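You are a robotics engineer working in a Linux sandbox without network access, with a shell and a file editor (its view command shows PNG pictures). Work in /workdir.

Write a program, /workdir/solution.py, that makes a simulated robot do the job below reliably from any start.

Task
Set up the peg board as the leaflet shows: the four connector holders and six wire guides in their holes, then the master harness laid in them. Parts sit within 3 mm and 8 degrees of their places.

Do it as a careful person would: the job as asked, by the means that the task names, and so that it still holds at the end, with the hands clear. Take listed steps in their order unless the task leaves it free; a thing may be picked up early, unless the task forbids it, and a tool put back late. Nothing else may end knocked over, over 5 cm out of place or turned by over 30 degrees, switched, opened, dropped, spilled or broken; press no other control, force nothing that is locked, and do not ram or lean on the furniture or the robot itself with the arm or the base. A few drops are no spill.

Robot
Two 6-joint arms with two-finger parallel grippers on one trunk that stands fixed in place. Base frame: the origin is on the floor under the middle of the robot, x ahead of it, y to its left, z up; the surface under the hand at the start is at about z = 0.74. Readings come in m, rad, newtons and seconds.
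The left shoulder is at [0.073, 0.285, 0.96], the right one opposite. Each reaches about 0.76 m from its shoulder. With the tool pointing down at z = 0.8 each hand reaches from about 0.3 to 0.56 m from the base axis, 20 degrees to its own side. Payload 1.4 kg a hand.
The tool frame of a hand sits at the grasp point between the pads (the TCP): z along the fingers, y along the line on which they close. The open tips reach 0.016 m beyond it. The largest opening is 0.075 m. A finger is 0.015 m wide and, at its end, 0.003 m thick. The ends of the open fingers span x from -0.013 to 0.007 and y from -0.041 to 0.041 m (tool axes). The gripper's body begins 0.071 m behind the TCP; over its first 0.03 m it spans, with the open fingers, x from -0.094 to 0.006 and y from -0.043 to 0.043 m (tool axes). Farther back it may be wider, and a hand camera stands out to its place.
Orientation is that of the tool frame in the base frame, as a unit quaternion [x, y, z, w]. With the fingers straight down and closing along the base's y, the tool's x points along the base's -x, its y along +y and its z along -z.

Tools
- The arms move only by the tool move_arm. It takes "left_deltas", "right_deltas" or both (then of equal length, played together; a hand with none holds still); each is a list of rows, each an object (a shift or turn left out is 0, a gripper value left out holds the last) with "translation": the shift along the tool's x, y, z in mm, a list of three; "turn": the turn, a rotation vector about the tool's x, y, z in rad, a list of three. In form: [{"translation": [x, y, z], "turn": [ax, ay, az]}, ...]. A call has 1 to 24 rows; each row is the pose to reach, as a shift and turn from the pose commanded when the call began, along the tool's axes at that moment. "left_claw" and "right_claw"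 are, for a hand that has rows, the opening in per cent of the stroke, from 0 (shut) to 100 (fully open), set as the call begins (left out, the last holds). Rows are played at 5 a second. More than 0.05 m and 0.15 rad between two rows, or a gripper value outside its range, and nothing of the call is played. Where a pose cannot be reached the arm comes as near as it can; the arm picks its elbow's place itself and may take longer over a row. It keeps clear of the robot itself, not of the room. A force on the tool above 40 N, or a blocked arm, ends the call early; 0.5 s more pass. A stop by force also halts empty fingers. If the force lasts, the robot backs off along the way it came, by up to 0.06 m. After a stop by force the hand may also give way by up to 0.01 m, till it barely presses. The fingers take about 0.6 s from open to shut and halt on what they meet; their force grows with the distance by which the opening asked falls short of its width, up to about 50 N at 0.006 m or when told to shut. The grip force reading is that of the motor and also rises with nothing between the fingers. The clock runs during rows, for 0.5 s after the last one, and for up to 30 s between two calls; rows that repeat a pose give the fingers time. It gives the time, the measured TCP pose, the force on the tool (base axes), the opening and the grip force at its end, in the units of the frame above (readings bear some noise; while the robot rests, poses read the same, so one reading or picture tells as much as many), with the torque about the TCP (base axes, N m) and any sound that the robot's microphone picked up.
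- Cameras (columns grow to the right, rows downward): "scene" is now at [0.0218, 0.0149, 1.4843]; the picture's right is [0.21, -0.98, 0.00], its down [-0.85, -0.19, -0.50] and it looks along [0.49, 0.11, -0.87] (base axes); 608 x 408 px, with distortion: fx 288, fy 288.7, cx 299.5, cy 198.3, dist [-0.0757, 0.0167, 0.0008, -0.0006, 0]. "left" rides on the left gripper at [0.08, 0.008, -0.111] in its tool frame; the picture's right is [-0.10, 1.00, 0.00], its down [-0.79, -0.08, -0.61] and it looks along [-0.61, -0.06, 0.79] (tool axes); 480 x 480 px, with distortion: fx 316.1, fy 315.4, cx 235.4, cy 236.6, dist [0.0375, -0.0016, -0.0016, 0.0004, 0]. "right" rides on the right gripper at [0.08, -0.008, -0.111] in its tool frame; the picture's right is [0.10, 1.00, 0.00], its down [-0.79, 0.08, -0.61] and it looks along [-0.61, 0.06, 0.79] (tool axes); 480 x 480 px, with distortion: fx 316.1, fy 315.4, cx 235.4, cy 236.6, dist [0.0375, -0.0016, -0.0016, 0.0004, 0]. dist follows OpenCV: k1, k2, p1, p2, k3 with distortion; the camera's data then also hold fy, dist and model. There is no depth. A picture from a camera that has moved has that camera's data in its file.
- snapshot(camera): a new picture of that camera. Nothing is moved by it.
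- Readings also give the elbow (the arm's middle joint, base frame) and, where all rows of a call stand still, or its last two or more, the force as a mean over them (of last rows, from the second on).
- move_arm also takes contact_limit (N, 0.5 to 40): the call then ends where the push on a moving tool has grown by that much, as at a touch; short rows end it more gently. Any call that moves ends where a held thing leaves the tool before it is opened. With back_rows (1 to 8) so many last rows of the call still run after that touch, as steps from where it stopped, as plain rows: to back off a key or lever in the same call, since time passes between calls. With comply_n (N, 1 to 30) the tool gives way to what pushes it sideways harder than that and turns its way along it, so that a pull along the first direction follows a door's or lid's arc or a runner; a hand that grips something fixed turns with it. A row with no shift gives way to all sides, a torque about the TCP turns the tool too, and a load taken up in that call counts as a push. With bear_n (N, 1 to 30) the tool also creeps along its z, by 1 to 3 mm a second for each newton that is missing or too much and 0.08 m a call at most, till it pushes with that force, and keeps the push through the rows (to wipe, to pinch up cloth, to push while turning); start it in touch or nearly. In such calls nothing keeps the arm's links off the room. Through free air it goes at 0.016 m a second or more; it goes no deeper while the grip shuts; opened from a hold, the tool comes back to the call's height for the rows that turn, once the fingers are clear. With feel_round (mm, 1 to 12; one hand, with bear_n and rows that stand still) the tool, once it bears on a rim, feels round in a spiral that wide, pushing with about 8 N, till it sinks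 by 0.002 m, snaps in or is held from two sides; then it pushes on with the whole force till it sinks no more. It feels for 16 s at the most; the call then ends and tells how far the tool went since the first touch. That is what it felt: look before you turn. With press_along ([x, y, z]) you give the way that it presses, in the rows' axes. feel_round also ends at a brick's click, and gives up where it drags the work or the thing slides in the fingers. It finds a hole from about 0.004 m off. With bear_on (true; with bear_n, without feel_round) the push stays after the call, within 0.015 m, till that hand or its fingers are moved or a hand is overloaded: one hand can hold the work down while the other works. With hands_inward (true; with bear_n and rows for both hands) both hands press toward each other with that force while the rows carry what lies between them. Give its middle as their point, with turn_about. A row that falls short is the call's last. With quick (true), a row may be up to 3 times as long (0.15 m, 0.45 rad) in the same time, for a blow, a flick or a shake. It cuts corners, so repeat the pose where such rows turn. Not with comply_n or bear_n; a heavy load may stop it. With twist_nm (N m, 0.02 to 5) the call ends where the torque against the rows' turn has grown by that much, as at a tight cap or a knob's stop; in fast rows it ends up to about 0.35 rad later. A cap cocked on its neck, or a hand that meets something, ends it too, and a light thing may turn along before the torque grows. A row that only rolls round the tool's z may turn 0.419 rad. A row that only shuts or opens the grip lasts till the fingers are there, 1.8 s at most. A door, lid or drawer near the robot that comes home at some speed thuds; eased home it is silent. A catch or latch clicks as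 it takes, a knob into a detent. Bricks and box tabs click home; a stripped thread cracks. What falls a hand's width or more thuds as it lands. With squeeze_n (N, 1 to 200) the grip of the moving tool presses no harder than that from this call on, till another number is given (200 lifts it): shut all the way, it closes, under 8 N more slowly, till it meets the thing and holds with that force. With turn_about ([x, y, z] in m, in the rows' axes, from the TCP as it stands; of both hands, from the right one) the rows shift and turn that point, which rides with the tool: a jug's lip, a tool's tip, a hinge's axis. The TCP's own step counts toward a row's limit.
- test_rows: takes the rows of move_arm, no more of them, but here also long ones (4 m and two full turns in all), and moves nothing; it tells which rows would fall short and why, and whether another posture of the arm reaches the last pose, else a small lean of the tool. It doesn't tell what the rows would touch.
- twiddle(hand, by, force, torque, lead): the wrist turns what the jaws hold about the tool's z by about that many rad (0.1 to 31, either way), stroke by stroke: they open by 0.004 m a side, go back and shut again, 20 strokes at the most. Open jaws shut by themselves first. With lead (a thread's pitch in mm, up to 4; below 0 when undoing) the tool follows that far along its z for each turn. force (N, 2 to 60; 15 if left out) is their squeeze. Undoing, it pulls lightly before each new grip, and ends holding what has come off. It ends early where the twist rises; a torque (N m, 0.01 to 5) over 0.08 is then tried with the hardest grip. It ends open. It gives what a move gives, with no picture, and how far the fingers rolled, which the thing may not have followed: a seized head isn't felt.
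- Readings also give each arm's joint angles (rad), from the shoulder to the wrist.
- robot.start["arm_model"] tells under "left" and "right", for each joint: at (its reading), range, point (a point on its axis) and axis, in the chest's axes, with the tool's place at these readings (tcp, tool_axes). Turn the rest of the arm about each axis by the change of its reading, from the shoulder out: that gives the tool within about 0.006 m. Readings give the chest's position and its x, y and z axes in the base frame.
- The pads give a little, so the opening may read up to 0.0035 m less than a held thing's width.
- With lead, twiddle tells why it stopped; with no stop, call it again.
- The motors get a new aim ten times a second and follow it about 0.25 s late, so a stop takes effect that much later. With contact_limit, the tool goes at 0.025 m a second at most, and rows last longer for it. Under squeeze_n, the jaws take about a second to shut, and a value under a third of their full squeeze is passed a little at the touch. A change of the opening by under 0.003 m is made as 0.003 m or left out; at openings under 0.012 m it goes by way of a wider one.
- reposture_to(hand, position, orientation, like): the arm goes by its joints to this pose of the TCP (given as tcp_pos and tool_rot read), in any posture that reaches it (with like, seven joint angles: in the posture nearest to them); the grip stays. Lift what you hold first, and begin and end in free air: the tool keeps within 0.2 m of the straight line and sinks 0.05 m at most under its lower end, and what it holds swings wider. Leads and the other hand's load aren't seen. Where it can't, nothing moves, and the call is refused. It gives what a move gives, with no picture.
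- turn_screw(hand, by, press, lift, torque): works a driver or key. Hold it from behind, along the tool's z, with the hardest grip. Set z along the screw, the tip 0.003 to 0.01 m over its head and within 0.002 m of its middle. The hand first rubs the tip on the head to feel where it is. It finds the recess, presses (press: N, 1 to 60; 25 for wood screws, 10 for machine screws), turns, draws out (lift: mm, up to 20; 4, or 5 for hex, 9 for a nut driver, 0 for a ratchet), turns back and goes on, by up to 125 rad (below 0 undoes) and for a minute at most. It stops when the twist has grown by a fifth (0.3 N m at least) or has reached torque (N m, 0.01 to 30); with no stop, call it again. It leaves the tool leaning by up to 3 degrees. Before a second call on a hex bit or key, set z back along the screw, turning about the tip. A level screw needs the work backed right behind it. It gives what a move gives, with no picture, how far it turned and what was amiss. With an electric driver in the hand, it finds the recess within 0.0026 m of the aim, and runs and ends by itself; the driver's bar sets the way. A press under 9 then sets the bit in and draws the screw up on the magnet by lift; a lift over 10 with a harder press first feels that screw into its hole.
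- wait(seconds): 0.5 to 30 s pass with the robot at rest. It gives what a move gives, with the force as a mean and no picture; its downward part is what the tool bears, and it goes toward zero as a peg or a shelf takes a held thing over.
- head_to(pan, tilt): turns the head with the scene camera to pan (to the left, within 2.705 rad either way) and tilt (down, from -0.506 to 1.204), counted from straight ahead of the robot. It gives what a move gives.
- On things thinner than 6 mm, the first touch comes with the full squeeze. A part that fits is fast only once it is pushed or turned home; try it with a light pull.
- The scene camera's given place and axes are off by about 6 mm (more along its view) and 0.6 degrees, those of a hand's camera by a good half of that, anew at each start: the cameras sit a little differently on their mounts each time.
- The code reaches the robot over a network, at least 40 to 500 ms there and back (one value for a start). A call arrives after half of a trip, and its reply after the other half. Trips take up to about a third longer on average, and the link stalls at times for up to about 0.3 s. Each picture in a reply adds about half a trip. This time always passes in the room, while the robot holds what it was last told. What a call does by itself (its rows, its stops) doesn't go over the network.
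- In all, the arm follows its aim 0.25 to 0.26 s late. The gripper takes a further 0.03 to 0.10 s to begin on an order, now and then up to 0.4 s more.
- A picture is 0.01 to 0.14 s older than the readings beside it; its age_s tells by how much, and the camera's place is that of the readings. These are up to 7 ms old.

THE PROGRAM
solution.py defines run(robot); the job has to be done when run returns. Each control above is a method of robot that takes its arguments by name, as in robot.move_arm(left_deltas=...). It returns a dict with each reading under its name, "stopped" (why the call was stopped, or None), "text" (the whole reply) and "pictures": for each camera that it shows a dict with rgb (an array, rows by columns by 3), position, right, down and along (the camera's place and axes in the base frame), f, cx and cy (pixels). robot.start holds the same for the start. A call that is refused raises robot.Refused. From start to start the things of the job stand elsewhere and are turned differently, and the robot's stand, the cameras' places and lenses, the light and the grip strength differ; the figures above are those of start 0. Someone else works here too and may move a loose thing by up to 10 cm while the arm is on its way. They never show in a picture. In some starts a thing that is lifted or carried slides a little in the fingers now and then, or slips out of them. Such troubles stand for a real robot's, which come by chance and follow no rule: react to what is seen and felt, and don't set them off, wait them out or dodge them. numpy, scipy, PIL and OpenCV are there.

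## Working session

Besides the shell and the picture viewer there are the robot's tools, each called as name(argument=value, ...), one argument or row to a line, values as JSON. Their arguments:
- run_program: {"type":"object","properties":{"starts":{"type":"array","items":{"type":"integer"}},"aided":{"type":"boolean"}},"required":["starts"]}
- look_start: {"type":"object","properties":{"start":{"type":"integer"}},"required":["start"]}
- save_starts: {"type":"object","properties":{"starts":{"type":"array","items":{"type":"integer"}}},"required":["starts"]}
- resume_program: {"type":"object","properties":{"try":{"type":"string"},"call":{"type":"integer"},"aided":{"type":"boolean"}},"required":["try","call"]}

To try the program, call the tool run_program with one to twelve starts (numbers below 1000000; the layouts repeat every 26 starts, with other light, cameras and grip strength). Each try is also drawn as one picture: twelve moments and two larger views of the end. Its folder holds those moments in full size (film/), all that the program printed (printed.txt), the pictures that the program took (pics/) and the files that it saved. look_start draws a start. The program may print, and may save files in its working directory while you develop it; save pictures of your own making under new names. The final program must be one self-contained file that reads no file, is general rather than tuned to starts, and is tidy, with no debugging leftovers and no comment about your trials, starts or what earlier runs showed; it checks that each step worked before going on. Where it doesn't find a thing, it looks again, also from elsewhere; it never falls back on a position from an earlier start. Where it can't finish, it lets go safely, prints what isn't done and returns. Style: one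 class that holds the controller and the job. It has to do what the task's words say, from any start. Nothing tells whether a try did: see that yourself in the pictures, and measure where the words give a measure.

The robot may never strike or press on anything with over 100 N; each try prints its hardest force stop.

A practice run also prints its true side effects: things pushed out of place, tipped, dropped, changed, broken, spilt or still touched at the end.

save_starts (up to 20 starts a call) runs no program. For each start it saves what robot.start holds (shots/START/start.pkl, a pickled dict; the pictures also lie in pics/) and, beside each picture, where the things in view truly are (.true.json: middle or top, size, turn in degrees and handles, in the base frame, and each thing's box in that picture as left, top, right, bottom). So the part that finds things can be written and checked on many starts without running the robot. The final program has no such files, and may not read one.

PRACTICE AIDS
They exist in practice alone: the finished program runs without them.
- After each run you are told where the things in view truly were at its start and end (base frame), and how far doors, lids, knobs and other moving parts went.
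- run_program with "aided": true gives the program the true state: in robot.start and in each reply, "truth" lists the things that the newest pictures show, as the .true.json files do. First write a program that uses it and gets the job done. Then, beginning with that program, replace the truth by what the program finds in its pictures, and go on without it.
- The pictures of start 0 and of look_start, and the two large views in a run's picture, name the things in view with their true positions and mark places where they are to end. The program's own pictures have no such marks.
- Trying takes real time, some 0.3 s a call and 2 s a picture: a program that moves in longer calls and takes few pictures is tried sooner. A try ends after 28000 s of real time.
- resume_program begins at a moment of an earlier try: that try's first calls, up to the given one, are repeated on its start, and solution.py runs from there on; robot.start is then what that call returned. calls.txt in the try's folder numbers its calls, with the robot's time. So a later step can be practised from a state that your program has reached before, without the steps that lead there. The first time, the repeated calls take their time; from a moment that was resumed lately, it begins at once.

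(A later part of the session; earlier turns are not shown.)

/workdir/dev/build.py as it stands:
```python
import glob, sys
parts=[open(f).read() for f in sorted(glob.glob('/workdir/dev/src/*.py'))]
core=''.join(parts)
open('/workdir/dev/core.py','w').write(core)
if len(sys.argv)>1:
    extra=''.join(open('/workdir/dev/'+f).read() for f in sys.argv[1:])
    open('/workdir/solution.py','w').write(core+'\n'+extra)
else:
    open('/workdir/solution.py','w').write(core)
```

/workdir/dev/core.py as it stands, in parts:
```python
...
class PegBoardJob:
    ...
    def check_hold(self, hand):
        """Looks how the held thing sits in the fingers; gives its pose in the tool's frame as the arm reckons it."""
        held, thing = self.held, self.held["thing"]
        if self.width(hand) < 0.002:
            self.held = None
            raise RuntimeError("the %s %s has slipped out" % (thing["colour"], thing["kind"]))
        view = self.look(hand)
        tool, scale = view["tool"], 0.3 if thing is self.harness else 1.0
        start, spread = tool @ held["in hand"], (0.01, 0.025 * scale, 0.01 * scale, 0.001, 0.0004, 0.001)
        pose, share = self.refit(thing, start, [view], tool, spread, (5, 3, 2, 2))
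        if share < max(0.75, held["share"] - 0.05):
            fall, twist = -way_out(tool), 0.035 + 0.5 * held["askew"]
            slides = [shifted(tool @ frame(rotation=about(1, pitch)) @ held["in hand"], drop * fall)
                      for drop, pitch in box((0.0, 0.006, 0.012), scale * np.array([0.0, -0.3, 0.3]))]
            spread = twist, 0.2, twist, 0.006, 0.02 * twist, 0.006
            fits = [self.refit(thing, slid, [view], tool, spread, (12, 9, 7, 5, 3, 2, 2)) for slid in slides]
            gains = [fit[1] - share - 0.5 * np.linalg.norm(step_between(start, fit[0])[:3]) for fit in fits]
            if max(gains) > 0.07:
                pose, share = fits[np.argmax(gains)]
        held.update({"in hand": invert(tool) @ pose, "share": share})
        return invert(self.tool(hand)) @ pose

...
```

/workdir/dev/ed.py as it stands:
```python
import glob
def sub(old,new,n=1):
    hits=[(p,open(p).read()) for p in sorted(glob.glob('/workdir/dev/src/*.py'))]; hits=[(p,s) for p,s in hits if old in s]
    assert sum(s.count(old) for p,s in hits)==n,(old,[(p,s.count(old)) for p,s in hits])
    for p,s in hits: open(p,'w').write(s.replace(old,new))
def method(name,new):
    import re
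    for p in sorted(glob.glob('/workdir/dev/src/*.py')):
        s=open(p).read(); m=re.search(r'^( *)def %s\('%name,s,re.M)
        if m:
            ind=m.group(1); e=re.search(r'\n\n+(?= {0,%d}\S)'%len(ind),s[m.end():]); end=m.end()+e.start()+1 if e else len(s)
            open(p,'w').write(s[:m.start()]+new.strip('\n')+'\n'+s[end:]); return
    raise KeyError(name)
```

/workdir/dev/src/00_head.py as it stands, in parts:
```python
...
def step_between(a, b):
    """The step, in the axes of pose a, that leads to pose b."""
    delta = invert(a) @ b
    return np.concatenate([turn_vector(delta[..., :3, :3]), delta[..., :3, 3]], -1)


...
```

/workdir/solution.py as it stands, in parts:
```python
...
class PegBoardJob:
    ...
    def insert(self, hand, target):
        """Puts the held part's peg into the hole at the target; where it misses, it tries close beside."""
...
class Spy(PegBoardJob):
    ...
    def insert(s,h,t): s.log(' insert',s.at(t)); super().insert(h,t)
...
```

```bash
cd /workdir/dev; python3 - <<'E'
from ed import *
sub('''            gains = [fit[1] - share - 0.5 * np.linalg.norm(step_between(start, fit[0])[:3]) for fit in fits]
''','''            sizes = [np.linalg.norm(step_between(start, fit[0]).reshape(2, 3), axis=1) for fit in fits]
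            gains = [fit[1] - share - size @ [0.8, 10.0] for fit, size in zip(fits, sizes)]
''')
E
cat src/30_class.py src/31_arm.py src/36_job.py
```

```text
class PegBoardJob:
    """The controller of both arms and the job that they do.

    A step that does not work raises RuntimeError; the job then looks again and plans anew.
    """

    def __init__(self, robot):
        self.robot = robot
        self.state = robot.start
        self.command = {hand: None for hand in HANDS}
        self.opening = {hand: FULL_OPENING for hand in HANDS}
        self.drive = {hand: np.zeros(6) for hand in HANDS}
        self.bias = {hand: LEAD_BIAS for hand in HANDS}
        self.errors = {hand: CALIBRATION_MEAN.copy() for hand in HANDS}
        self.fixes = {hand: [] for hand in HANDS}
        self.mount = {hand: camera_mount(hand) for hand in HANDS}
        self.fingertips = {}
        self.calibrated = set()
        self.least_room, self.skew_count = EFFORTS[0]
        self.whites = {camera: [] for camera in (*HANDS, "scene")}
        self.random = np.random.default_rng(0)
        self.board = self.stand = self.leaflet = self.held = None
        self.stale, self.inspected = True, False
        kinds = [("guide" if colour == "orange" else "holder", colour) for colour, _, _ in LAYOUT]
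        self.things = [dict(kind=kind, colour=colour, pose=None, seat=None, rough=False, moves=0, failed=[])
                       for kind, colour in kinds + [("harness", "master")]]
        self.parts, self.harness = self.things[:-1], self.things[-1]

    # ---------------------------------------------------------------- the arms

    def call(self, control, **arguments):
        """Calls a control of the robot and keeps its readings."""
        reply = getattr(self.robot, control)(**arguments)
        if "clock" in reply:
            self.state = reply
        return reply

    def joints(self, hand):
        """The joint readings, refined by the finer reading of the TCP."""
        q = np.delete(np.array(self.state[hand + "_joint angles"], float), 2)
        jacobian = arm_jacobian(hand, q)[:3]
        miss = np.array(self.state[hand + "_tcp_pos"]) - arm_chain(hand, q)[0][:3, 3]
        return q + jacobian.T @ np.linalg.solve(jacobian @ jacobian.T + 0.01 * np.eye(3), miss)

    def width(self, hand):
        return float(self.state[hand + "_width"])

    def tool_at(self, hand, q, drive=0.0):
        return calibrated_tool(hand, q, drive, self.errors[hand])

    def tool(self, hand):
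        """The true pose of the tool in the world frame."""
        return self.tool_at(hand, self.joints(hand), self.drive[hand])

    def joints_for(self, hand, tool, drive=0.0, rounds=3):
        """The joint readings at which the tool truly has these poses."""
        q = arm_joints(hand, tool)
        for _ in range(rounds):
            near = np.clip(q, JOINT_LOW + [0, 0, 0.25, 0, 0, 0], JOINT_HIGH)
            q = arm_joints(hand, tool @ invert(self.tool_at(hand, near, drive)) @ arm_chain(hand, near)[0])
        return q

    def take_command(self, hand):
        """Makes the commanded pose known by ordering the pose that the arm has; needs free air."""
        q = np.clip(self.joints(hand), JOINT_LOW + 0.01, JOINT_HIGH - 0.01)
        self.command[hand] = tool = arm_chain(hand, q)[0]
        try:
            self.call("reposture_to", hand=hand, position=tool[:3, 3].tolist(), like=np.insert(q, 2, 0.0).tolist(),
                      orientation=Rotation.from_matrix(tool[:3, :3]).as_quat().tolist())
        except self.robot.Refused:
            pass

    def play(self, hand, aims):
        """Commands these joint angles, one a row; tells whether the arm was stopped or fell short."""
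        poses = list(arm_chain(hand, np.clip(aims, JOINT_LOW + 0.002, JOINT_HIGH - 0.002))[0])
        path, last = [], self.command[hand]
        for pose in poses:
            step = step_between(last, pose)
            count = int(max(np.linalg.norm(step[:3]) / 0.14, np.linalg.norm(step[3:]) / 0.047)) + 1
            path += [last @ nudge(step * (i + 1) / count) for i in range(count)]
            last = pose
        claw = float(np.clip(100 * self.opening[hand] / FULL_OPENING, 0, 100))
        while path:
            count = min(len(path), 20)
            steps = step_between(self.command[hand], np.array(path[:count]))
            rows = [{"translation": (1000 * s[3:]).tolist(), "turn": s[:3].tolist()} for s in steps]
            before = self.joints(hand)
            reply = self.call("move_arm", **{hand + "_deltas": rows, hand + "_claw": claw})
            self.command[hand], path = path[count - 1], path[count:]
            self.drive[hand] = np.clip(self.drive[hand] + (self.joints(hand) - before) / 0.003, -1, 1)
            if reply["stopped"] or "out of reach" in reply["text"]:
                self.command[hand] = arm_chain(hand, self.joints(hand))[0]
                return True
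        return False

    def follow(self, hand, postures, rest=1, learn=False):
        """Moves through postures with the command leading each joint by what its friction takes."""
        at = self.joints(hand)
        aim, way, aims = arm_joints(hand, self.command[hand]), np.zeros(6), []
        for posture in np.array(postures, float).reshape(-1, 6):
            moving = np.abs(posture - at) > JOINT_STEP
            way, at = np.where(moving, np.sign(posture - at), way), np.where(moving, posture, at)
            friction = FRICTION_LEAD + LOAD_LEAD * np.abs(joint_loads(*arm_chain(hand, posture)))
            aim = np.where(moving, posture + way * friction + self.bias[hand], aim)
            aims.append(aim)
        stopped = self.play(hand, np.array(aims + [aim] * rest))
        if learn and not stopped:
            change = 0.5 * np.clip(at - self.joints(hand), -0.01, 0.01) * np.abs(way)
            self.bias[hand] = np.clip(self.bias[hand] + change, LEAD_BIAS - 0.015, LEAD_BIAS + 0.015)
        return stopped

    @staticmethod
    def joint_path(hand, corners, pace=1.0):
        """Postures, one a row, along straight lines in joint space; they ease in and out."""
        corners = np.array(corners, float)
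        legs = [np.linspace(a, b, 20, endpoint=False) for a, b in zip(corners, corners[1:])]
        dense = np.vstack(legs + [corners[-1:]])
        poses = arm_chain(hand, dense)[0]
        steps = step_between(poses[:-1], poses[1:])
        cost = np.maximum(np.linalg.norm(steps[:, :3], axis=1) / 0.125, np.linalg.norm(steps[:, 3:], axis=1) / 0.04)
        along = np.r_[0.0, np.cumsum(cost / pace + 1e-9)]
        count = int(along[-1]) + 3
        weights = np.minimum(1.0, np.minimum(0.5 * (np.arange(count) + 1), 0.33 * (count - np.arange(count))))
        marks = np.cumsum(weights) / weights.sum() * along[-1]
        return np.array([np.interp(marks, along, column) for column in dense.T]).T

    def airspace(self, but=None):
        """The obstacles for free travel: what is known, and a layer over the bench as high as any part."""
        return self.obstacles(but) + [block(LAYER, self.board)]

    def load(self):
        """Points on the held thing, in the tool's frame."""
        if not self.held:
            return np.zeros((0, 3))
        return carry(self.held["in hand"], SHAPES[self.held["thing"]["kind"]]["edges"][::4, 0])

    def room(self, hand, postures, blocks):
        """The gap between the arm, with what it holds, and these blocks at each posture."""
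        postures = np.asarray(postures)
        tools, (centres, radii) = self.tool_at(hand, postures), gripper_spheres(self.width(hand))
        return np.min([clearance(carry(tools, centres), radii, blocks),
                       clearance(carry(tools, self.load()), 0.002, blocks + TRUNK),
                       clearance(*arm_spheres(hand, postures), blocks), trunk_gap(hand, postures)], 0)

    def routes(self, hand, start, goal):
        """Ways from one posture to another, as the postures at their corners, the plainest first."""
        routes, ends = [[start, goal]], np.array([start, goal])
        for rise in (0.04, 0.08):
            routes.append([start, *self.joints_for(hand, shifted(self.tool_at(hand, ends), rise * EZ), rounds=1), goal])
        for rise in (0.12, 0.25):
            routes.append([start, *(ends - [0, rise, 0, 0, 0, 0]), goal])
        for route in (routes[0], routes[1], routes[3]):
            half = len(route) // 2
            routes.append(route[:half] + [np.r_[q[0], PARKED[1:5], q[5]] for q in (start, goal)] + route[half:])
        for swerve in 0.3 * np.vstack([-np.eye(6), np.eye(6)]):
            routes.append([start, *np.clip(ends + swerve, JOINT_LOW + 0.1, JOINT_HIGH - 0.1), goal])
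        return [route for route in routes if joint_room(np.array(route[1:])).min() > 0]

    def travel(self, hand, goal, margin=0.015):
        """Goes to a posture through free air; tells whether there was a way."""
        start, blocks = self.joints(hand), self.airspace(self.held and self.held["thing"])
        least = min(margin, *self.room(hand, [start, goal], blocks)) - 0.003
        for route in self.routes(hand, start, goal):
            if self.room(hand, self.joint_path(hand, route, 0.4), blocks).min() >= least:
                if self.follow(hand, self.joint_path(hand, route), rest=2):
                    raise RuntimeError("the %s arm was stopped on its way" % hand)
                return True
        return False

    def reach(self, hand, goal):
        """Goes to a posture that the job needs, by a narrow way if there is no other."""
        if not self.travel(hand, goal) and not self.travel(hand, goal, 0.006):
            raise RuntimeError("the %s arm has no free way" % hand)

    def park(self, hand):
        """Folds an arm out of the way of the other one and of the scene camera."""
        if np.abs(self.joints(hand) - PARKED).max() > 0.1:
            self.opening[hand] = FULL_OPENING
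            self.reach(hand, PARKED)

    def glide(self, hand, *goals, pace=0.008, learn=False):
        """Moves the tool along straight lines; gives the step by which it misses the last goal."""
        poses = []
        for start, goal in zip([self.tool(hand), *goals], goals):
            shift, rotation = goal[:3, 3] - start[:3, 3], step_between(start, goal)[:3]
            count = int(max(np.linalg.norm(shift) / pace, np.linalg.norm(rotation) / 0.05)) + 2
            shares = np.linspace(0, 1, count + 1)[1:, None]
            poses += list(frame(start[:3, 3] + shares * shift, start[:3, :3] @ turn(shares * rotation)))
        postures = self.joints_for(hand, np.array(poses), self.drive[hand])
        if joint_room(postures).min() < -0.03:
            raise RuntimeError("the %s arm cannot reach there" % hand)
        if self.follow(hand, postures, learn=learn):
            raise RuntimeError("the %s arm was stopped" % hand)
        return step_between(goals[-1], self.tool(hand))

    def settle(self, hand, goal, tolerance, lever=0.03):
        """Glides to a pose in free air and takes up what the joints' friction leaves over."""
        for _ in range(3):
            if np.linalg.norm(self.glide(hand, goal, learn=True) * np.repeat([lever, 1.0], 3)) < tolerance:
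                break

    def hover(self, hand, tool, rise):
        """Goes through free air to a place straight above this pose of the tool."""
        self.reach(hand, self.joints_for(hand, shifted(tool, rise * EZ)))
        self.take_command(hand)

    def withdraw(self, hand, rise=None):
        """Lifts the hand, with what it holds, by this much or else as far as free travel needs."""
        tool = self.tool(hand)
        if rise is None:
            rise = FREE_HEIGHT - carry(tool, np.vstack([gripper_spheres(self.width(hand))[0], self.load()]))[:, 2].min()
        if rise > 0.004:
            way = EZ if self.held else way_out(tool)
            goals = np.array([shifted(tool, min(0.04, 0.7 * rise) * way), shifted(tool, rise * EZ)])
            if joint_room(self.joints_for(hand, goals)).min() > -0.02:
                self.glide(hand, *goals, pace=0.01)
            else:
                q = self.joints(hand)
                self.follow(hand, np.linspace(q, q - np.eye(6)[1] * rise / abs(arm_jacobian(hand, q)[2, 1]), 10))

    def set_opening(self, hand, opening):
        self.opening[hand] = opening
        self.play(hand, [arm_joints(hand, self.command[hand])] * 4)

    def relax(self, hand):
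        """Takes all push off the tool."""
        self.play(hand, [self.joints(hand) + self.bias[hand]] * 2)

    # ---------------------------------------------------------------- the job

    def prepare(self):
        """Folds the arms aside, finds the board, and calibrates both arms on it."""
        for hand in HANDS:
            self.take_command(hand)
            self.follow(hand, self.joint_path(hand, [self.joints(hand), PARKED]), rest=2)
        self.find_board()
        scene = self.look("scene")
        self.find_stand(scene)
        self.find_leaflet(scene)
        for hand in HANDS[::-1]:
            self.use(hand)

    def measure(self, thing):
        """Finds the exact pose of a thing that is roughly known."""
        start, thing["rough"] = thing["pose"], False
        if thing is self.harness:
            self.measure_harness(start)
        else:
            spot = middle(thing["kind"], start)
            pose, share, lead = self.identify(thing, spot, self.survey([spot]))
            self.note(thing, pose if share > 0.6 and lead > 0.05 else None)
        if thing["pose"] is None:
            raise RuntimeError("%s is not where it seemed to be" % self.describe([thing]))

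    def inspect(self):
        """Looks from close by whether each part sits in its hole, the right way round."""
        views = self.survey([middle(part["kind"], part["pose"]) for part in self.parts], 2.0)
        for part in self.parts:
            near = self.views_of(middle(part["kind"], part["pose"]), views)
            for view in near:
                self.mark_known(view, part)
            if len(near) >= 2:
                pose, share, lead = self.fit_sides(part, part["pose"], near)
                if share < 0.4 or lead > 0.06:
                    self.note(part, pose if share >= 0.4 else None)
        self.inspected, self.stale = True, any(part["pose"] is None for part in self.parts)

    def cheapest(self, things, goals, depths):
        """The first move, as thing, hand, grasp and target, of the cheapest plan for any of these things; or None."""
        best = np.inf, None
        for most in depths:
            for thing in things:
                cost, move = self.plan(thing, goals(thing), most)
                if move and cost + 0.5 * len(thing["failed"]) < best[0]:
                    best = cost + 0.5 * len(thing["failed"]), (thing, *move)
            if best[0] < 3.5 * most:
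                break
        return best[1]

    def next_move(self):
        """The next move in the leaflet's order: holders, guides, harness. A part in the way is put aside first."""
        pending = self.pending()
        if len(pending) > 1:
            pending = [thing for thing in pending if thing is not self.harness]
        ready = [thing for thing in pending if thing["pose"] is not None and thing["moves"] < 10]
        for kind in dict.fromkeys(thing["kind"] for thing in pending):
            due = [thing for thing in ready if thing["kind"] == kind]
            others = [thing for thing in ready
                      if thing["kind"] != kind and lowest(thing["kind"], thing["pose"]) < BENCH_Z + 0.004
                      and any(np.linalg.norm(thing["pose"][:3, 3] - blocked["pose"][:3, 3]) < 0.1 for blocked in due)]
            for effort in EFFORTS:
                self.least_room, self.skew_count = effort
                move = (self.cheapest(due, lambda thing: list(self.goals(thing).values()), (1, 3))
                        or self.cheapest(others, self.spare_holes, (1, 2)))
                if move:
                    return move
        for thing in ready:
            thing.update(rough=True, failed=[])
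        raise RuntimeError("no way was found for " + self.describe(pending))

    @staticmethod
    def describe(things):
        return ", ".join("the %s %s" % (thing["colour"], thing["kind"]) for thing in things)

    def advance(self):
        """Does the next step of the job."""
        seated = all(part["seat"] is not None for part in self.parts)
        rough = [thing for thing in (self.things if seated else self.parts)
                 if thing["rough"] and thing["pose"] is not None]
        if len(self.calibrated) < len(HANDS):
            self.prepare()
        elif self.held:
            self.put()
        elif self.stale:
            self.take_stock()
        elif seated and not self.inspected and self.harness["moves"] == 0:
            self.inspect()
        elif rough:
            self.measure(rough[0])
        else:
            self.take(*self.next_move())

    def get_clear(self):
        """After a setback, lifts the hands into free air."""
        for hand in HANDS if self.board is not None else ():
            if self.held and self.held["hand"] == hand and self.width(hand) < 0.002:
                self.held = None
            try:
                self.withdraw(hand)
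            except (RuntimeError, self.robot.Refused) as trouble:
                print("The %s hand is not clear: %s" % (hand, trouble))

    def let_go(self):
        """Sets down what is still held, right below the hand, and parks the arms."""
        if self.held:
            hand = self.held["hand"]
            tool, blocks = self.tool(hand), self.obstacles()
            points = np.vstack([gripper_spheres(self.width(hand))[0], self.load()])
            drops = np.arange(0.0, 0.3, 0.002)
            free = clearance(carry(shifted(tool, -drops[:, None] * EZ), points), 0.0, blocks) > 0
            self.glide(hand, shifted(tool, -drops[free.argmin()] * EZ), pace=0.005)
            self.set_opening(hand, self.width(hand) + 2 * FINGER_GAPS[0])
            self.held = None
            self.withdraw(hand)
        for hand in HANDS if self.board is not None else ():
            self.park(hand)

    def pending(self):
        """The things that are not yet where the leaflet wants them."""
        return [thing for thing in self.things if thing["seat"] is None]

    def run(self):
        """Does the job; after a setback it gets clear, looks again and goes on."""
        setbacks = []
        while self.pending() and len(setbacks) < MOST_SETBACKS and self.state["clock"] < MOST_SECONDS:
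            try:
                self.advance()
            except (RuntimeError, ValueError, IndexError, cv2.error, self.robot.Refused) as trouble:
                print("Setback:", trouble)
                setbacks.append(str(trouble))
                self.stale = True
                self.get_clear()
                if setbacks[-8:].count(str(trouble)) == 8:
                    break
        try:
            self.let_go()
        except (RuntimeError, self.robot.Refused) as trouble:
            print("The arms are not parked:", trouble)
        if self.pending():
            print("Not in place:", self.describe(self.pending()))
        else:
            print("The peg board is set up and the harness is laid in.")


def run(robot):
    PegBoardJob(robot).run()
```

```bash
cd /workdir/dev; cat src/34_plan.py src/33_scene.py
```

```text
    # ---------------------------------------------------------------- planning

    def seat_pose(self, seat):
        _, hole, quarter = LAYOUT[seat]
        return self.board @ frame(HOLE_GRID[HOLE_NAMES.index(hole)], about(2, quarter * np.pi / 2))

    def goals(self, thing):
        """The free poses in which a thing is where the leaflet wants it, by the number of the seat."""
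        if thing is self.harness:
            return {len(LAYOUT): self.board @ HARNESS_SEAT}
        taken = [part["seat"] for part in self.parts]
        return {seat: self.seat_pose(seat) for seat, (colour, _, _) in enumerate(LAYOUT)
                if colour == thing["colour"] and seat not in taken}

    def spare_holes(self, thing):
        """Poses in holes that the leaflet leaves empty."""
        quarters = range({"guide": 2, "holder": 4, "harness": 0}[thing["kind"]])
        return [self.board @ frame(HOLE_GRID[HOLE_NAMES.index(hole)], about(2, quarter * np.pi / 2))
                for hole in ("G5", "E5", "D1", "B1", "A5") for quarter in quarters]

    def resting_places(self, thing):
        """Poses in which a thing can be laid down to be taken anew: parts on the board, the harness on the bench."""
        kind, poses = thing["kind"], []
        if kind == "harness":
            places, yaws = box((0.0, 0.06), (0.31, 0.36, 0.42), (BENCH,)), 12
        else:
            places, yaws = np.array([[0.075, -0.075, 0.0], [-0.025, -0.125, 0.0], [-0.075, 0.075, 0.0]]), 8
        for place, (tilt, side), yaw in itertools.product(places, RESTS[kind], range(yaws)):
            rotation = about(2, 2 * np.pi * yaw / yaws) @ about(1, np.radians(tilt)) @ about(2, -side * np.pi / 2)
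            anchor = rotation @ (PEG_TIP[0] if 0 < tilt < 90 else SHAPES[kind]["middle"])
            poses.append(self.board @ frame(place - [*anchor[:2], lowest(kind, frame(rotation=rotation))], rotation))
        return poses

    def vacant(self, thing, poses, blocks, gap=0.0035):
        """Those of these poses, with their likenesses, at which the thing has room beside it and above it."""
        points = carry(np.reshape(poses, (-1, 4, 4)), SHAPES[thing["kind"]]["edges"][::3, 0])
        floor = points[..., 2].min(1, keepdims=True) + (0.004 if thing is self.harness else PEG_LENGTH + 0.008)
        points[..., 2] = np.maximum(points[..., 2], floor)
        gaps = np.minimum(clearance(points, 0.0, blocks), clearance(points + 0.02 * EZ, 0.0, blocks))
        return [like for pose, room in zip(poses, gaps) if room > gap for like in likenesses(thing["kind"], pose)]

    def grasp_costs(self, hand, kind, pose, grasps, blocks, wanted=True, slack=0.0):
        """What it costs to take, or let go of, a thing at this pose with each grasp, and the gap to open by."""
        tools, count = pose @ grasps["pose"], len(grasps["pose"])
        costs, gaps, least = np.full(count, np.inf), np.zeros(count), self.least_room - 0.002 * slack
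        from_above = (tools[:, 2, 2] < 0.1 * slack - 0.4) & (np.abs(tools[:, 2, 1]) < 0.6 + 0.1 * slack)
        keep = np.flatnonzero(wanted & from_above)
        keep = keep[joint_room(arm_joints(hand, tools[keep])) > -0.1]
        blocks = [b for b in blocks if clearance(pose[None, :3, 3], 0.0, [b], 1.0) < 0.45]
        near = blocks + blocks_of(kind, pose)

        def finger_room(gap, rise):
            centres, radii = gripper_spheres(grasps["width"][keep] + 2 * gap)
            return clearance(carry(shifted(tools[keep], rise * way_out(tools[keep])), centres), radii, near, 0.005)

        keep = keep[finger_room(FINGER_GAPS[-1], 0.0) > least] if len(keep) else keep
        if len(keep):
            low, high = (self.joints_for(hand, shifted(tools[keep], rise * EZ))
                         for rise in (0.0, FREE_HEIGHT - lowest(kind, pose)))
            room = np.minimum(joint_room(low), joint_room(high) + 0.02) + 0.025 * slack
            air = np.min([trunk_gap(hand, low), trunk_gap(hand, high), clearance(*arm_spheres(hand, low), blocks)], 0)
            free = (air > 0.007 - 0.003 * slack) & (room > 0.05)
            keep, room = keep[free], room[free]
        if len(keep):
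            rooms = np.min([[finger_room(gap, rise) for gap in FINGER_GAPS] for rise in (0.0, 0.008, 0.02, 0.04)], 0)
            tight = np.where(rooms > least, ((0.005 - rooms) / 0.0035) ** 2, np.inf) + [[0.0], [0.35]]
            lean = np.arccos(-tools[keep, 2, 2].clip(-1, 1))
            costs[keep] = grasps["cost"][keep] + tight.min(0) + np.maximum(1.2 - room / 0.2, 0) ** 2 + 0.6 * lean ** 2
            gaps[keep] = np.array(FINGER_GAPS)[tight.argmin(0)]
        return costs, gaps

    def pick_costs(self, hand, thing, grasps, wanted=True):
        """The costs and the gaps, for each skew and each of these grasps, of taking a thing where it is."""
        kind, pose, blocks = thing["kind"], thing["pose"], self.obstacles(thing)
        return np.stack([self.grasp_costs(hand, kind, pose, skewed(grasps, skew), blocks, wanted)
                         for skew in SKEWS[:1 if thing is self.harness else self.skew_count]], 1)

    def holds(self, thing, stops, blocks, wanted):
        """For each hand and grasp, the least cost of it at any of these stops, and the stop's number."""
        kind, result = thing["kind"], {}
        for hand in HANDS:
            costs = [cost + self.grasp_costs(hand, kind, pose, GRASPS[kind], blocks, wanted[hand])[0]
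                     for cost, pose in stops]
            costs = np.array(costs + [np.full(len(GRASPS[kind]["pose"]), np.inf)])
            result[hand] = costs.min(0), costs.argmin(0)
        return result

    def plan(self, thing, goals, most):
        """The cost and the first move (hand, grasp, target) of the cheapest way to a goal in so many moves at most."""
        blocks, anything = self.obstacles(thing), dict.fromkeys(HANDS, True)
        goals = self.vacant(thing, goals, blocks, -0.001 if thing is self.harness else 0.001)
        untried = ~np.isin(np.arange(len(GRASPS[thing["kind"]]["pose"])), thing["failed"])
        hold = {hand: (self.pick_costs(hand, thing, GRASPS[thing["kind"]], untried)[0].min(0), None) for hand in HANDS}
        held, firsts, best = {hand: np.isfinite(hold[hand][0]) for hand in HANDS}, None, (np.inf, None)
        if not any(grasps.any() for grasps in held.values()):
            return best
        finish = self.holds(thing, [(0.0, goal) for goal in goals], blocks, anything if most > 1 else held)
        ending = {hand: np.isfinite(finish[hand][0]) for hand in HANDS}
        places = self.vacant(thing, self.spare_holes(thing) + self.resting_places(thing), blocks) if most > 1 else []
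        for moves in range(1, most + 1):
            for hand in HANDS:
                total = hold[hand][0] + finish[hand][0]
                grasp = total.argmin()
                if total[grasp] < best[0]:
                    first = firsts[hold[hand][1][grasp]] if firsts else (hand, grasp, goals[finish[hand][1][grasp]])
                    best = total[grasp], first
            if moves == most or best[0] < 3.5 * moves or not any(grasps.any() for grasps in ending.values()):
                break
            if moves > 1:
                hold = self.holds(thing, stops[:25], blocks, anything)
            held, reached = {hand: hold[hand][0] < hold[hand][0].min() + 3 for hand in HANDS}, []
            for pose in places:
                release = self.holds(thing, [(2.0, pose)], blocks, held)
                totals = {hand: hold[hand][0] + release[hand][0] for hand in HANDS}
                cost, hand, grasp = min((total.min(), hand, total.argmin()) for hand, total in totals.items())
                if np.isfinite(cost):
                    reached.append((cost, pose, firsts[hold[hand][1][grasp]] if firsts else (hand, grasp, pose)))
            if not reached:
                break
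            reached.sort(key=lambda entry: entry[0])
            stops, firsts = [entry[:2] for entry in reached], [entry[2] for entry in reached]
            hold = self.holds(thing, stops, blocks, ending)
        return best

    # ---------------------------------------------------------------- where things are

    def props(self):
        """The blocks of the leaflet and the stand, as far as they are found."""
        pairs = (LEAFLET, self.leaflet), (STAND, self.stand)
        return [block(corners, pose) for corners, pose in pairs if pose is not None]

    def fixtures(self):
        """The blocks of the bench, the leaflet and the stand."""
        return [block(corners, self.board) for corners in FURNITURE] + self.props()

    def obstacles(self, but=None):
        """The blocks of the fixtures and of all things that are found, but for one."""
        things = [thing for thing in self.things if thing is not but and thing["pose"] is not None]
        return self.fixtures() + [b for thing in things for b in blocks_of(thing["kind"], thing["pose"])]

    def screens(self, near=None, but=None):
        """The convex pieces that may hide something: board, trunk, leaflet and stand, and the parts near this place."""
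        planes = [block_planes(*b) for b in [block(FURNITURE[1], self.board), TRUNK[0], *self.props()]]
        reach = 0.3 if but is self.harness else 0.11
        for part in self.parts if near is not None else ():
            if part is not but and part["pose"] is not None and np.linalg.norm(part["pose"][:3, 3] - near) < reach:
                planes += planes_of(SHAPES[part["kind"]], part["pose"])
        return planes

    def find_stand(self, view):
        """Finds the wooden stand as a rectangle of its colour."""
        cell = 0.004
        xs, ys = np.arange(-0.2, 0.5, cell), np.arange(-0.64, 0.64, cell)
        top = box(xs, ys, (-0.001,))
        wood = match(view, "wood", pixels_of(view, carry(self.board, top))).reshape(len(xs), -1).astype(np.float32)
        span, best = np.arange(-46, 47) * cell, (0.3, None)
        for yaw in np.radians(np.arange(0, 180, 1.5)):
            local = box(span, span, (0.0,)) @ about(2, yaw)
            outside = (np.abs(local[:, :2]) - STAND[-1, :2]).max(1).reshape(len(span), -1)
            kernel = np.clip(-outside / cell, -1, 1) * (np.abs(outside) < 0.016)
            score = cv2.filter2D(wood, -1, kernel / np.abs(kernel).sum(), borderType=cv2.BORDER_CONSTANT)
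            if score.max() > best[0]:
                best = score.max(), self.board @ frame(top[score.argmax()] * [1, 1, 0], about(2, yaw))
        self.stand = best[1]

    def refine_stand(self, views):
        """Sets the stand's pose right by its holes as the hand cameras see them."""
        seen = [points_at_height(view, view["holes"], BOARD_Z - 0.001) for view in views if len(view["holes"])]
        for gate in (0.014, 0.006, 0.004) if seen and self.stand is not None else ():
            points = np.vstack(seen)
            distance, nearest = cKDTree(carry(self.stand, STAND_HOLES)).query(points)
            if len(set(nearest[distance < gate])) >= 4:
                self.stand = level_fit(STAND_HOLES[nearest[distance < gate]], points[distance < gate])

    def find_leaflet(self, view):
        """Finds the leaflet by the border between its paper and the bench."""
        half = LEAFLET[-1, 1] - 0.008
        rim = [((y, 0.0), (0.0, 1.0)) for y in np.linspace(-0.19, 0.19, 14)]
        rim += [((side * half, z), (-side, 0.0)) for side in (1, -1) for z in np.linspace(0.02, 0.11, 5)]
        at, inward = np.insert(np.array(rim), 0, 0.0, axis=2).swapaxes(0, 1)
        best, score = np.array([0.3, 0.0, 0.0]), 0.0
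        for span, counts in (((0.19, 0.4, 0.6), (49, 41, 25)), ((0.012, 0.024, 0.06), (9, 17, 13))):
            guesses = best + box(*(np.linspace(-s, s, n) for s, n in zip(span, counts)))
            poses = self.board @ frame(guesses * [1, 1, 0], about(2, guesses[:, 2])) @ LEAFLET_LEAN
            inner, outer = (match(view, "paper", pixels_of(view, carry(poses, at + depth * inward))).mean(1)
                            for depth in (0.006, -0.008))
            scores = inner - outer
            score = scores.max()
            best = guesses[scores > score - 0.02].mean(0) if counts[0] < 10 else guesses[scores.argmax()]
        self.leaflet = self.board @ frame(best * [1, 1, 0], about(2, best[2])) @ LEAFLET_LEAN if score > 0.9 else None

    def mark_known(self, view, but=None):
        """Marks in a view, for each colour, where the parts and connectors that are already found lie."""
        for colour in (*COLOURS, "black"):
            canvas = np.zeros(view["rgb"].shape[:2], np.uint8)
            for part in self.parts:
                if part is not but and part["pose"] is not None and part["colour"] == colour:
                    paint(canvas, view, pieces_of(SHAPES[part["kind"]], part["pose"]), 255)
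            if self.harness is not but and self.harness["pose"] is not None and colour in CONNECTORS:
                paint(canvas, view, pieces_of(CONNECTORS[colour], self.harness["pose"]), 255)
            view["maps"]["known " + colour] = canvas

    def spots(self, view, colour):
        """Places on the bench where a view shows a patch of this colour that nothing explains, the largest first."""
        near, height = view["camera"] in HANDS, BENCH_Z + 0.025
        grow, blur = (13, 13) if near else (5, 3)
        mask = view["maps"][colour] > 182
        for name in COLOURS:
            mask &= cv2.dilate(view["maps"]["known " + name], np.ones((grow, grow), np.uint8)) == 0
        mask = cv2.morphologyEx(mask.astype(np.uint8), cv2.MORPH_OPEN, np.ones((4, 4) if near else (2, 2), np.uint8))
        if not len(rows):
            return []
        points = points_at_height(view, np.c_[columns, rows], height)
        local = carry(invert(self.board), points)
        mask[rows, columns] = (local[:, 0] > -0.192) & (local[:, 0] < 0.48) & (np.abs(local[:, 1]) < 0.62)
        density = cv2.GaussianBlur(mask.astype(np.float32), (0, 0), blur)
        peaks = (density > 0.17) & (density >= cv2.dilate(density, np.ones((2 * blur + 1,) * 2, np.uint8)))
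        if not peaks.any():
            return []
        points = points_at_height(view, np.argwhere(peaks)[np.argsort(-density[peaks]), ::-1], height)
        tall = [block_planes(*b) for b in self.fixtures() if b[0][2, 3] + b[1][2] > BOARD_Z + 0.03]
        close = np.linalg.norm(points - view["pose"][:3, 3], axis=1) < (0.45 if near else 2)
        return list(points[close & ~crosses(tall, points, view["pose"][:3, 3])])

    def sightings(self, views):
        """Where these views show the connectors' colours beside the known parts."""
        found = []
        for view in views:
            self.mark_known(view, self.harness)
            spots = [(shape["middle"], self.spots(view, colour)) for colour, shape in CONNECTORS.items()]
            found += [(point, view["pose"][:3, 3], np.array(places)) for point, places in spots if places]
        return found

    def find_harness(self, view):
        """Finds the harness by its cables: over its holders, or wherever the pattern of its connectors shows."""
        sightings, span = self.sightings([view]), np.linspace(-0.024, 0.024, 13)
        steps = box((0.0,), (0.0,), np.linspace(-0.2, 0.2, 17), span, span, (0.0,))
        poses = list(self.board @ HARNESS_SEAT @ nudge(steps))
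        scores = list(2 - np.linalg.norm(steps * [0, 0, 2, 15, 15, 0], axis=1))
        rests = (BENCH_Z, FLAT_SPREAD, 0.0), (BOARD_Z + BODY, PROPPED_SPREAD, 0.5)
        for (first, _, spots), (second, _, others) in itertools.combinations(sightings, 2):
            for pair in itertools.product(spots, others):
                if abs(np.linalg.norm(pair[0] - pair[1]) - np.linalg.norm(first - second)) < 0.045:
                    start = level_fit(np.array([first, second]), np.array(pair))
                    for height, spread, handicap in rests:
                        pose, gaps = fit_connectors(shifted(start, (height - start[2, 3]) * EZ), sightings, spread)
                        poses.append(pose)
                        scores.append(np.exp(-(gaps / 0.012) ** 2).sum() - handicap)
        scores = scores + 2 * match(view, "black", pixels_of(view, carry(np.array(poses), CABLE_LINE))).mean(1)
        return poses[scores.argmax()] if scores.max() > 1.8 else None

    def survey(self, spots, wanted=3.0, hands=HANDS):
        """Takes pictures of these places from several directions with the hand cameras."""
        spots, views = np.array(spots), []
        probes = (spots[:, None] + box((-0.02, 0.02), (-0.02, 0.02), (0.0,))).reshape(-1, 3)
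        probes[:, 2] = np.maximum(probes[:, 2], BOARD_Z + 0.004)
        azimuth, elevation, distance = box(np.radians(np.arange(0, 360, 30) + self.random.uniform(0, 30)),
                                           np.radians([32, 52, 74]), (0.19, 0.26)).T
        need, had = np.full(len(spots), wanted), np.zeros((1, len(spots), 3))
        screens = self.screens()
        for hand in hands:
            if need.max() < 0.7:
                break
            self.use(hand)
            postures, tools = self.vantages(hand, self.viewpoint(hand, spots[:, None], distance, azimuth, elevation))
            seen = [self.would_see(hand, tool, probes, screens) for tool in tools]
            seen = np.reshape(seen, (-1, len(spots), 4)).all(2)
            sight = (tools @ self.mount[hand])[:, None, :3, 3] - spots
            worth, chosen = seen * np.clip((0.36 - np.linalg.norm(sight, axis=2)) / 0.12, 0, 1), []
            while len(postures):
                closest = np.arccos(np.clip((unit(sight)[:, None] * had).sum(3).max(1), -1, 1))
                gains = np.minimum(worth * np.minimum(closest / 0.7, 1), need)
                best = gains.sum(1).argmax()
                if gains[best].sum() < 0.4:
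                    break
                need, had = need - gains[best], np.vstack([had, [unit(sight[best]) * (gains[best, :, None] > 0.3)]])
                chosen.append(postures[best])
            views += self.tour(hand, chosen)
        return views

    def views_of(self, place, views):
        """The nearest of these views that show this place."""
        probes = place + box((-0.012, 0.012), (-0.012, 0.012), (0.005,))
        ranked = sorted((np.linalg.norm(view["pose"][:3, 3] - place), k) for k, view in enumerate(views)
                        if in_sight(view, probes, self.screens(), 12).sum() >= 3)
        return [views[k] for distance, k in ranked[:6] if distance < 0.4]

    def identify(self, part, spot, views):
        """Finds a part near a spot; gives its pose, the share of its outline that fits and its lead over its turns."""
        kind, colour, views = part["kind"], part["colour"], self.views_of(spot, views)
        attitudes, screens = ATTITUDES[kind], self.screens()
        for view in views:
            self.mark_known(view, part)
        if len(views) < 2:
            return None, 0.0, 0.0
        coarse = np.vstack([attitudes[:len(YAWS):2], attitudes[len(YAWS)::7]])
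        poses, scores = match_silhouettes(kind, colour, coarse, spot, 11, views, screens)
        if scores.max() < 25 * len(views):
            return None, 0.0, 0.0
        centre = middle(kind, poses[scores.argmax()])
        poses, scores = match_silhouettes(kind, colour, attitudes, centre, 5, views, screens)
        screens, items, fits = self.screens(centre, part), [(SHAPES[kind], colour)], []
        while len(fits) < 5 or len(fits) < 14 and max(fit[1] for fit in fits) < 0.72:
            start = poses[scores.argmax() if fits else scores[:len(YAWS)].argmax()]
            scores[poses[:, :3, 2] @ start[:3, 2] > 0.9] = -1e7
            fits.append(fit_outline(items, start, views, screens, frame(centre), FREE_SPREAD, (9, 7, 5, 3, 2)))
        best = None, 0.0, 0.0
        for pose, _, _ in sorted(fits, key=lambda fit: -fit[1] - 0.1 * (tilt(fit[0]) < 0.15))[:5]:
            best = max(best, self.fit_sides(part, pose, views), key=lambda fit: fit[1])
            if best[1] > 0.76:
                break
        return best

    def fit_sides(self, part, pose, views):
        """Tries a part's pose in each quarter turn about its peg; gives the best pose, its share and its lead."""
        kind, shape, rated = part["kind"], SHAPES[part["kind"]], []
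        centre, upright = middle(kind, pose), tilt(pose) < 0.1
        screens, spread = self.screens(centre, part), FREE_SPREAD * np.r_[[1e-5 if upright else 1.0] * 2, np.ones(4)]
        pose = (levelled(kind, pose) if upright else pose) @ frame(shape["middle"])
        for quarter in range(4 if kind == "holder" else 2):
            start = pose @ frame(rotation=about(2, quarter * np.pi / 2)) @ frame(-shape["middle"])
            fitted, share, turned = fit_outline([(shape, part["colour"])], start, views, screens,
                                                frame(centre), spread, (5, 3, 2, 2))
            rated.append((share + crease_contrast(shape, fitted, turned, screens), share, fitted))
        rated.sort(key=lambda entry: -entry[0])
        return rated[0][2], rated[0][1], rated[0][0] - rated[1][0]

    def refit(self, thing, start, views, axes, spread, reaches=(7, 5, 3, 2, 2)):
        """Fits a thing's outline to these views, beginning at start; gives its pose and the share that fits."""
        if thing is self.harness:
            in_holders = np.linalg.norm((start - self.board)[:2, 3]) < 0.03 and start[2, 3] < BOARD_Z + BODY + 0.012
            items = [(CABLES, "black")] if start[2, 3] > BENCH_Z + 0.01 else []
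            items += [(shape, colour) for colour, shape in CONNECTORS.items() if not in_holders]
        else:
            items = [(SHAPES[thing["kind"]], thing["colour"])]
        for view in views:
            self.mark_known(view, thing)
        return fit_outline(items, start, views, self.screens(start[:3, 3], thing), axes, np.array(spread), reaches)[:2]

    def note(self, thing, pose):
        """Notes a thing's pose, or that it is unknown, and whether that is one of its places on the leaflet."""
        thing.update(pose=pose, seat=None)
        shift, angle = 0.0026, 0.11
        if thing is self.harness:
            shift, angle = np.interp(thing["moves"], (5, 9), (0.0018, 0.003)), 0.025
        for seat, goal in self.goals(thing).items() if pose is not None else ():
            for like in likenesses(thing["kind"], goal):
                step = step_between(like, pose)
                if np.linalg.norm(step[3:]) < shift and np.linalg.norm(step[:3]) < angle:
                    thing.update(pose=pose if thing is self.harness else like, seat=seat)

    def find_parts(self, scene):
        """Finds the parts whose poses are unknown, by their colours in the scene and then from close by."""
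        views, sweep = [], carry(self.board, box(np.arange(-0.15, 0.32, 0.11), np.arange(-0.55, 0.56, 0.11), (0.0,)))
        for least_share, least_lead in ((0.76, 0.1), (0.62, 0.06), (0.52, 0.03), (0.47, 0.0)):
            missing = [part for part in self.parts if part["pose"] is None]
            spots = [spot for colour in COLOURS if any(part["colour"] == colour for part in missing)
                     for spot in self.leads(colour, [scene] + views)]
            if missing and least_lead == 0.03:
                views += self.survey(sweep, 0.8)
            if spots:
                views += self.survey(spots)
                self.refine_stand(views)
            for part in missing:
                for spot in self.leads(part["colour"], [scene] + views):
                    pose, share, lead = self.identify(part, spot, views)
                    if share >= least_share and lead >= least_lead and self.apart(part, pose):
                        self.note(part, pose)
                        break

    def leads(self, colour, views):
        """Distinct places where these views show this colour unexplained, those of the first view first."""
        places = []
        for view in views:
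            self.mark_known(view)
            for spot in self.spots(view, colour):
                if all(np.linalg.norm(spot - place) > 0.025 for place in places):
                    places.append(spot)
        return places[:8 if colour == "orange" else 4]

    def apart(self, part, pose):
        """Whether a part at this pose would keep out of the other parts."""
        points = carry(pose, FILLINGS[part["kind"]] + SHAPES[part["kind"]]["middle"])
        return all(inside(SHAPES[other["kind"]], carry(invert(other["pose"]), points)).mean() < 0.1
                   for other in self.parts if other is not part and other["pose"] is not None)

    def measure_harness(self, start):
        """Finds the harness's exact pose, near start, with the hand cameras."""
        spots = carry(start, [shape["middle"] for shape in CONNECTORS.values()])
        on_holders = np.linalg.norm((start - self.board)[:2, 3]) < 0.03
        spots = (spots + start[:3, 3]) / 2 if on_holders else spots
        views = self.survey(spots, 1.5 if tilt(start) < 0.01 else 2.2, HANDS[::-1])
        if on_holders:
            to_head = unit(self.robot.start["pictures"]["scene"]["position"] - start[:3, 3])
            starts = [start] + [shifted(start, rise * way) for rise in (0.015, 0.03) for way in (EZ, to_head)]
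        else:
            starts = [start, fit_connectors(start, self.sightings(views), PROPPED_SPREAD)[0]]
        spread, reaches = np.repeat([0.1, 0.01], 3), (16, 12, 9, 7, 5, 3, 2, 2)
        fits = [self.refit(self.harness, pose, views, frame(pose[:3, 3]), spread, reaches) for pose in starts if views]
        fits = [(pose, share) for pose, share in fits
                if share > 0.4 and clearance(carry(pose, CABLE_LINE), 0.002, self.fixtures()[:2]) > 0]
        self.note(self.harness, max(fits, key=lambda fit: fit[1])[0] if fits else None)

    def take_stock(self):
        """Looks over the bench with the arms out of the way, and finds anew whatever is not where it was."""
        for hand in HANDS:
            self.park(hand)
        scene, stand = self.overview(HEAD_POSES[0]), self.stand
        self.find_stand(scene)
        if stand is not None and self.stand is not None and np.abs(stand - self.stand)[:2, 3].max() < 0.004:
            self.stand = stand
        self.find_leaflet(scene)
        for part in self.parts:
            shape, pose = SHAPES[part["kind"]], part["pose"]
            if pose is not None and coverage(shape, part["colour"], pose, [scene], self.screens()) < -0.2:
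                self.note(part, None)
        if self.harness["seat"] is None:
            poses = map(self.find_harness, itertools.chain([scene], map(self.overview, HEAD_POSES[1:])))
            self.harness.update(pose=next((pose for pose in poses if pose is not None), None), rough=True)
        self.find_parts(scene)
        self.stale = False
```

```bash
cd /workdir/dev; python3 build.py; python3 lint.py 2>&1 | grep -E "undefined|globals"; awk 'length>120' /workdir/solution.py | wc -l; grep -c Spy /workdir/solution.py; wc -l /workdir/solution.py; python3 -c "
import sys; sys.path.insert(0,'/workdir'); import solution; print('ok')"; cp /workdir/solution.py final_v2.py; cp -r src src_old8; df -h /workdir | tail -1
```

```text
unused globals ['filling', 'run', 'spins']
undefined attrs set() unused attrs {'run', '__init__'}
0
0
2020 /workdir/solution.py
ok
/dev/vda        252G   11G   71G  14% /
```

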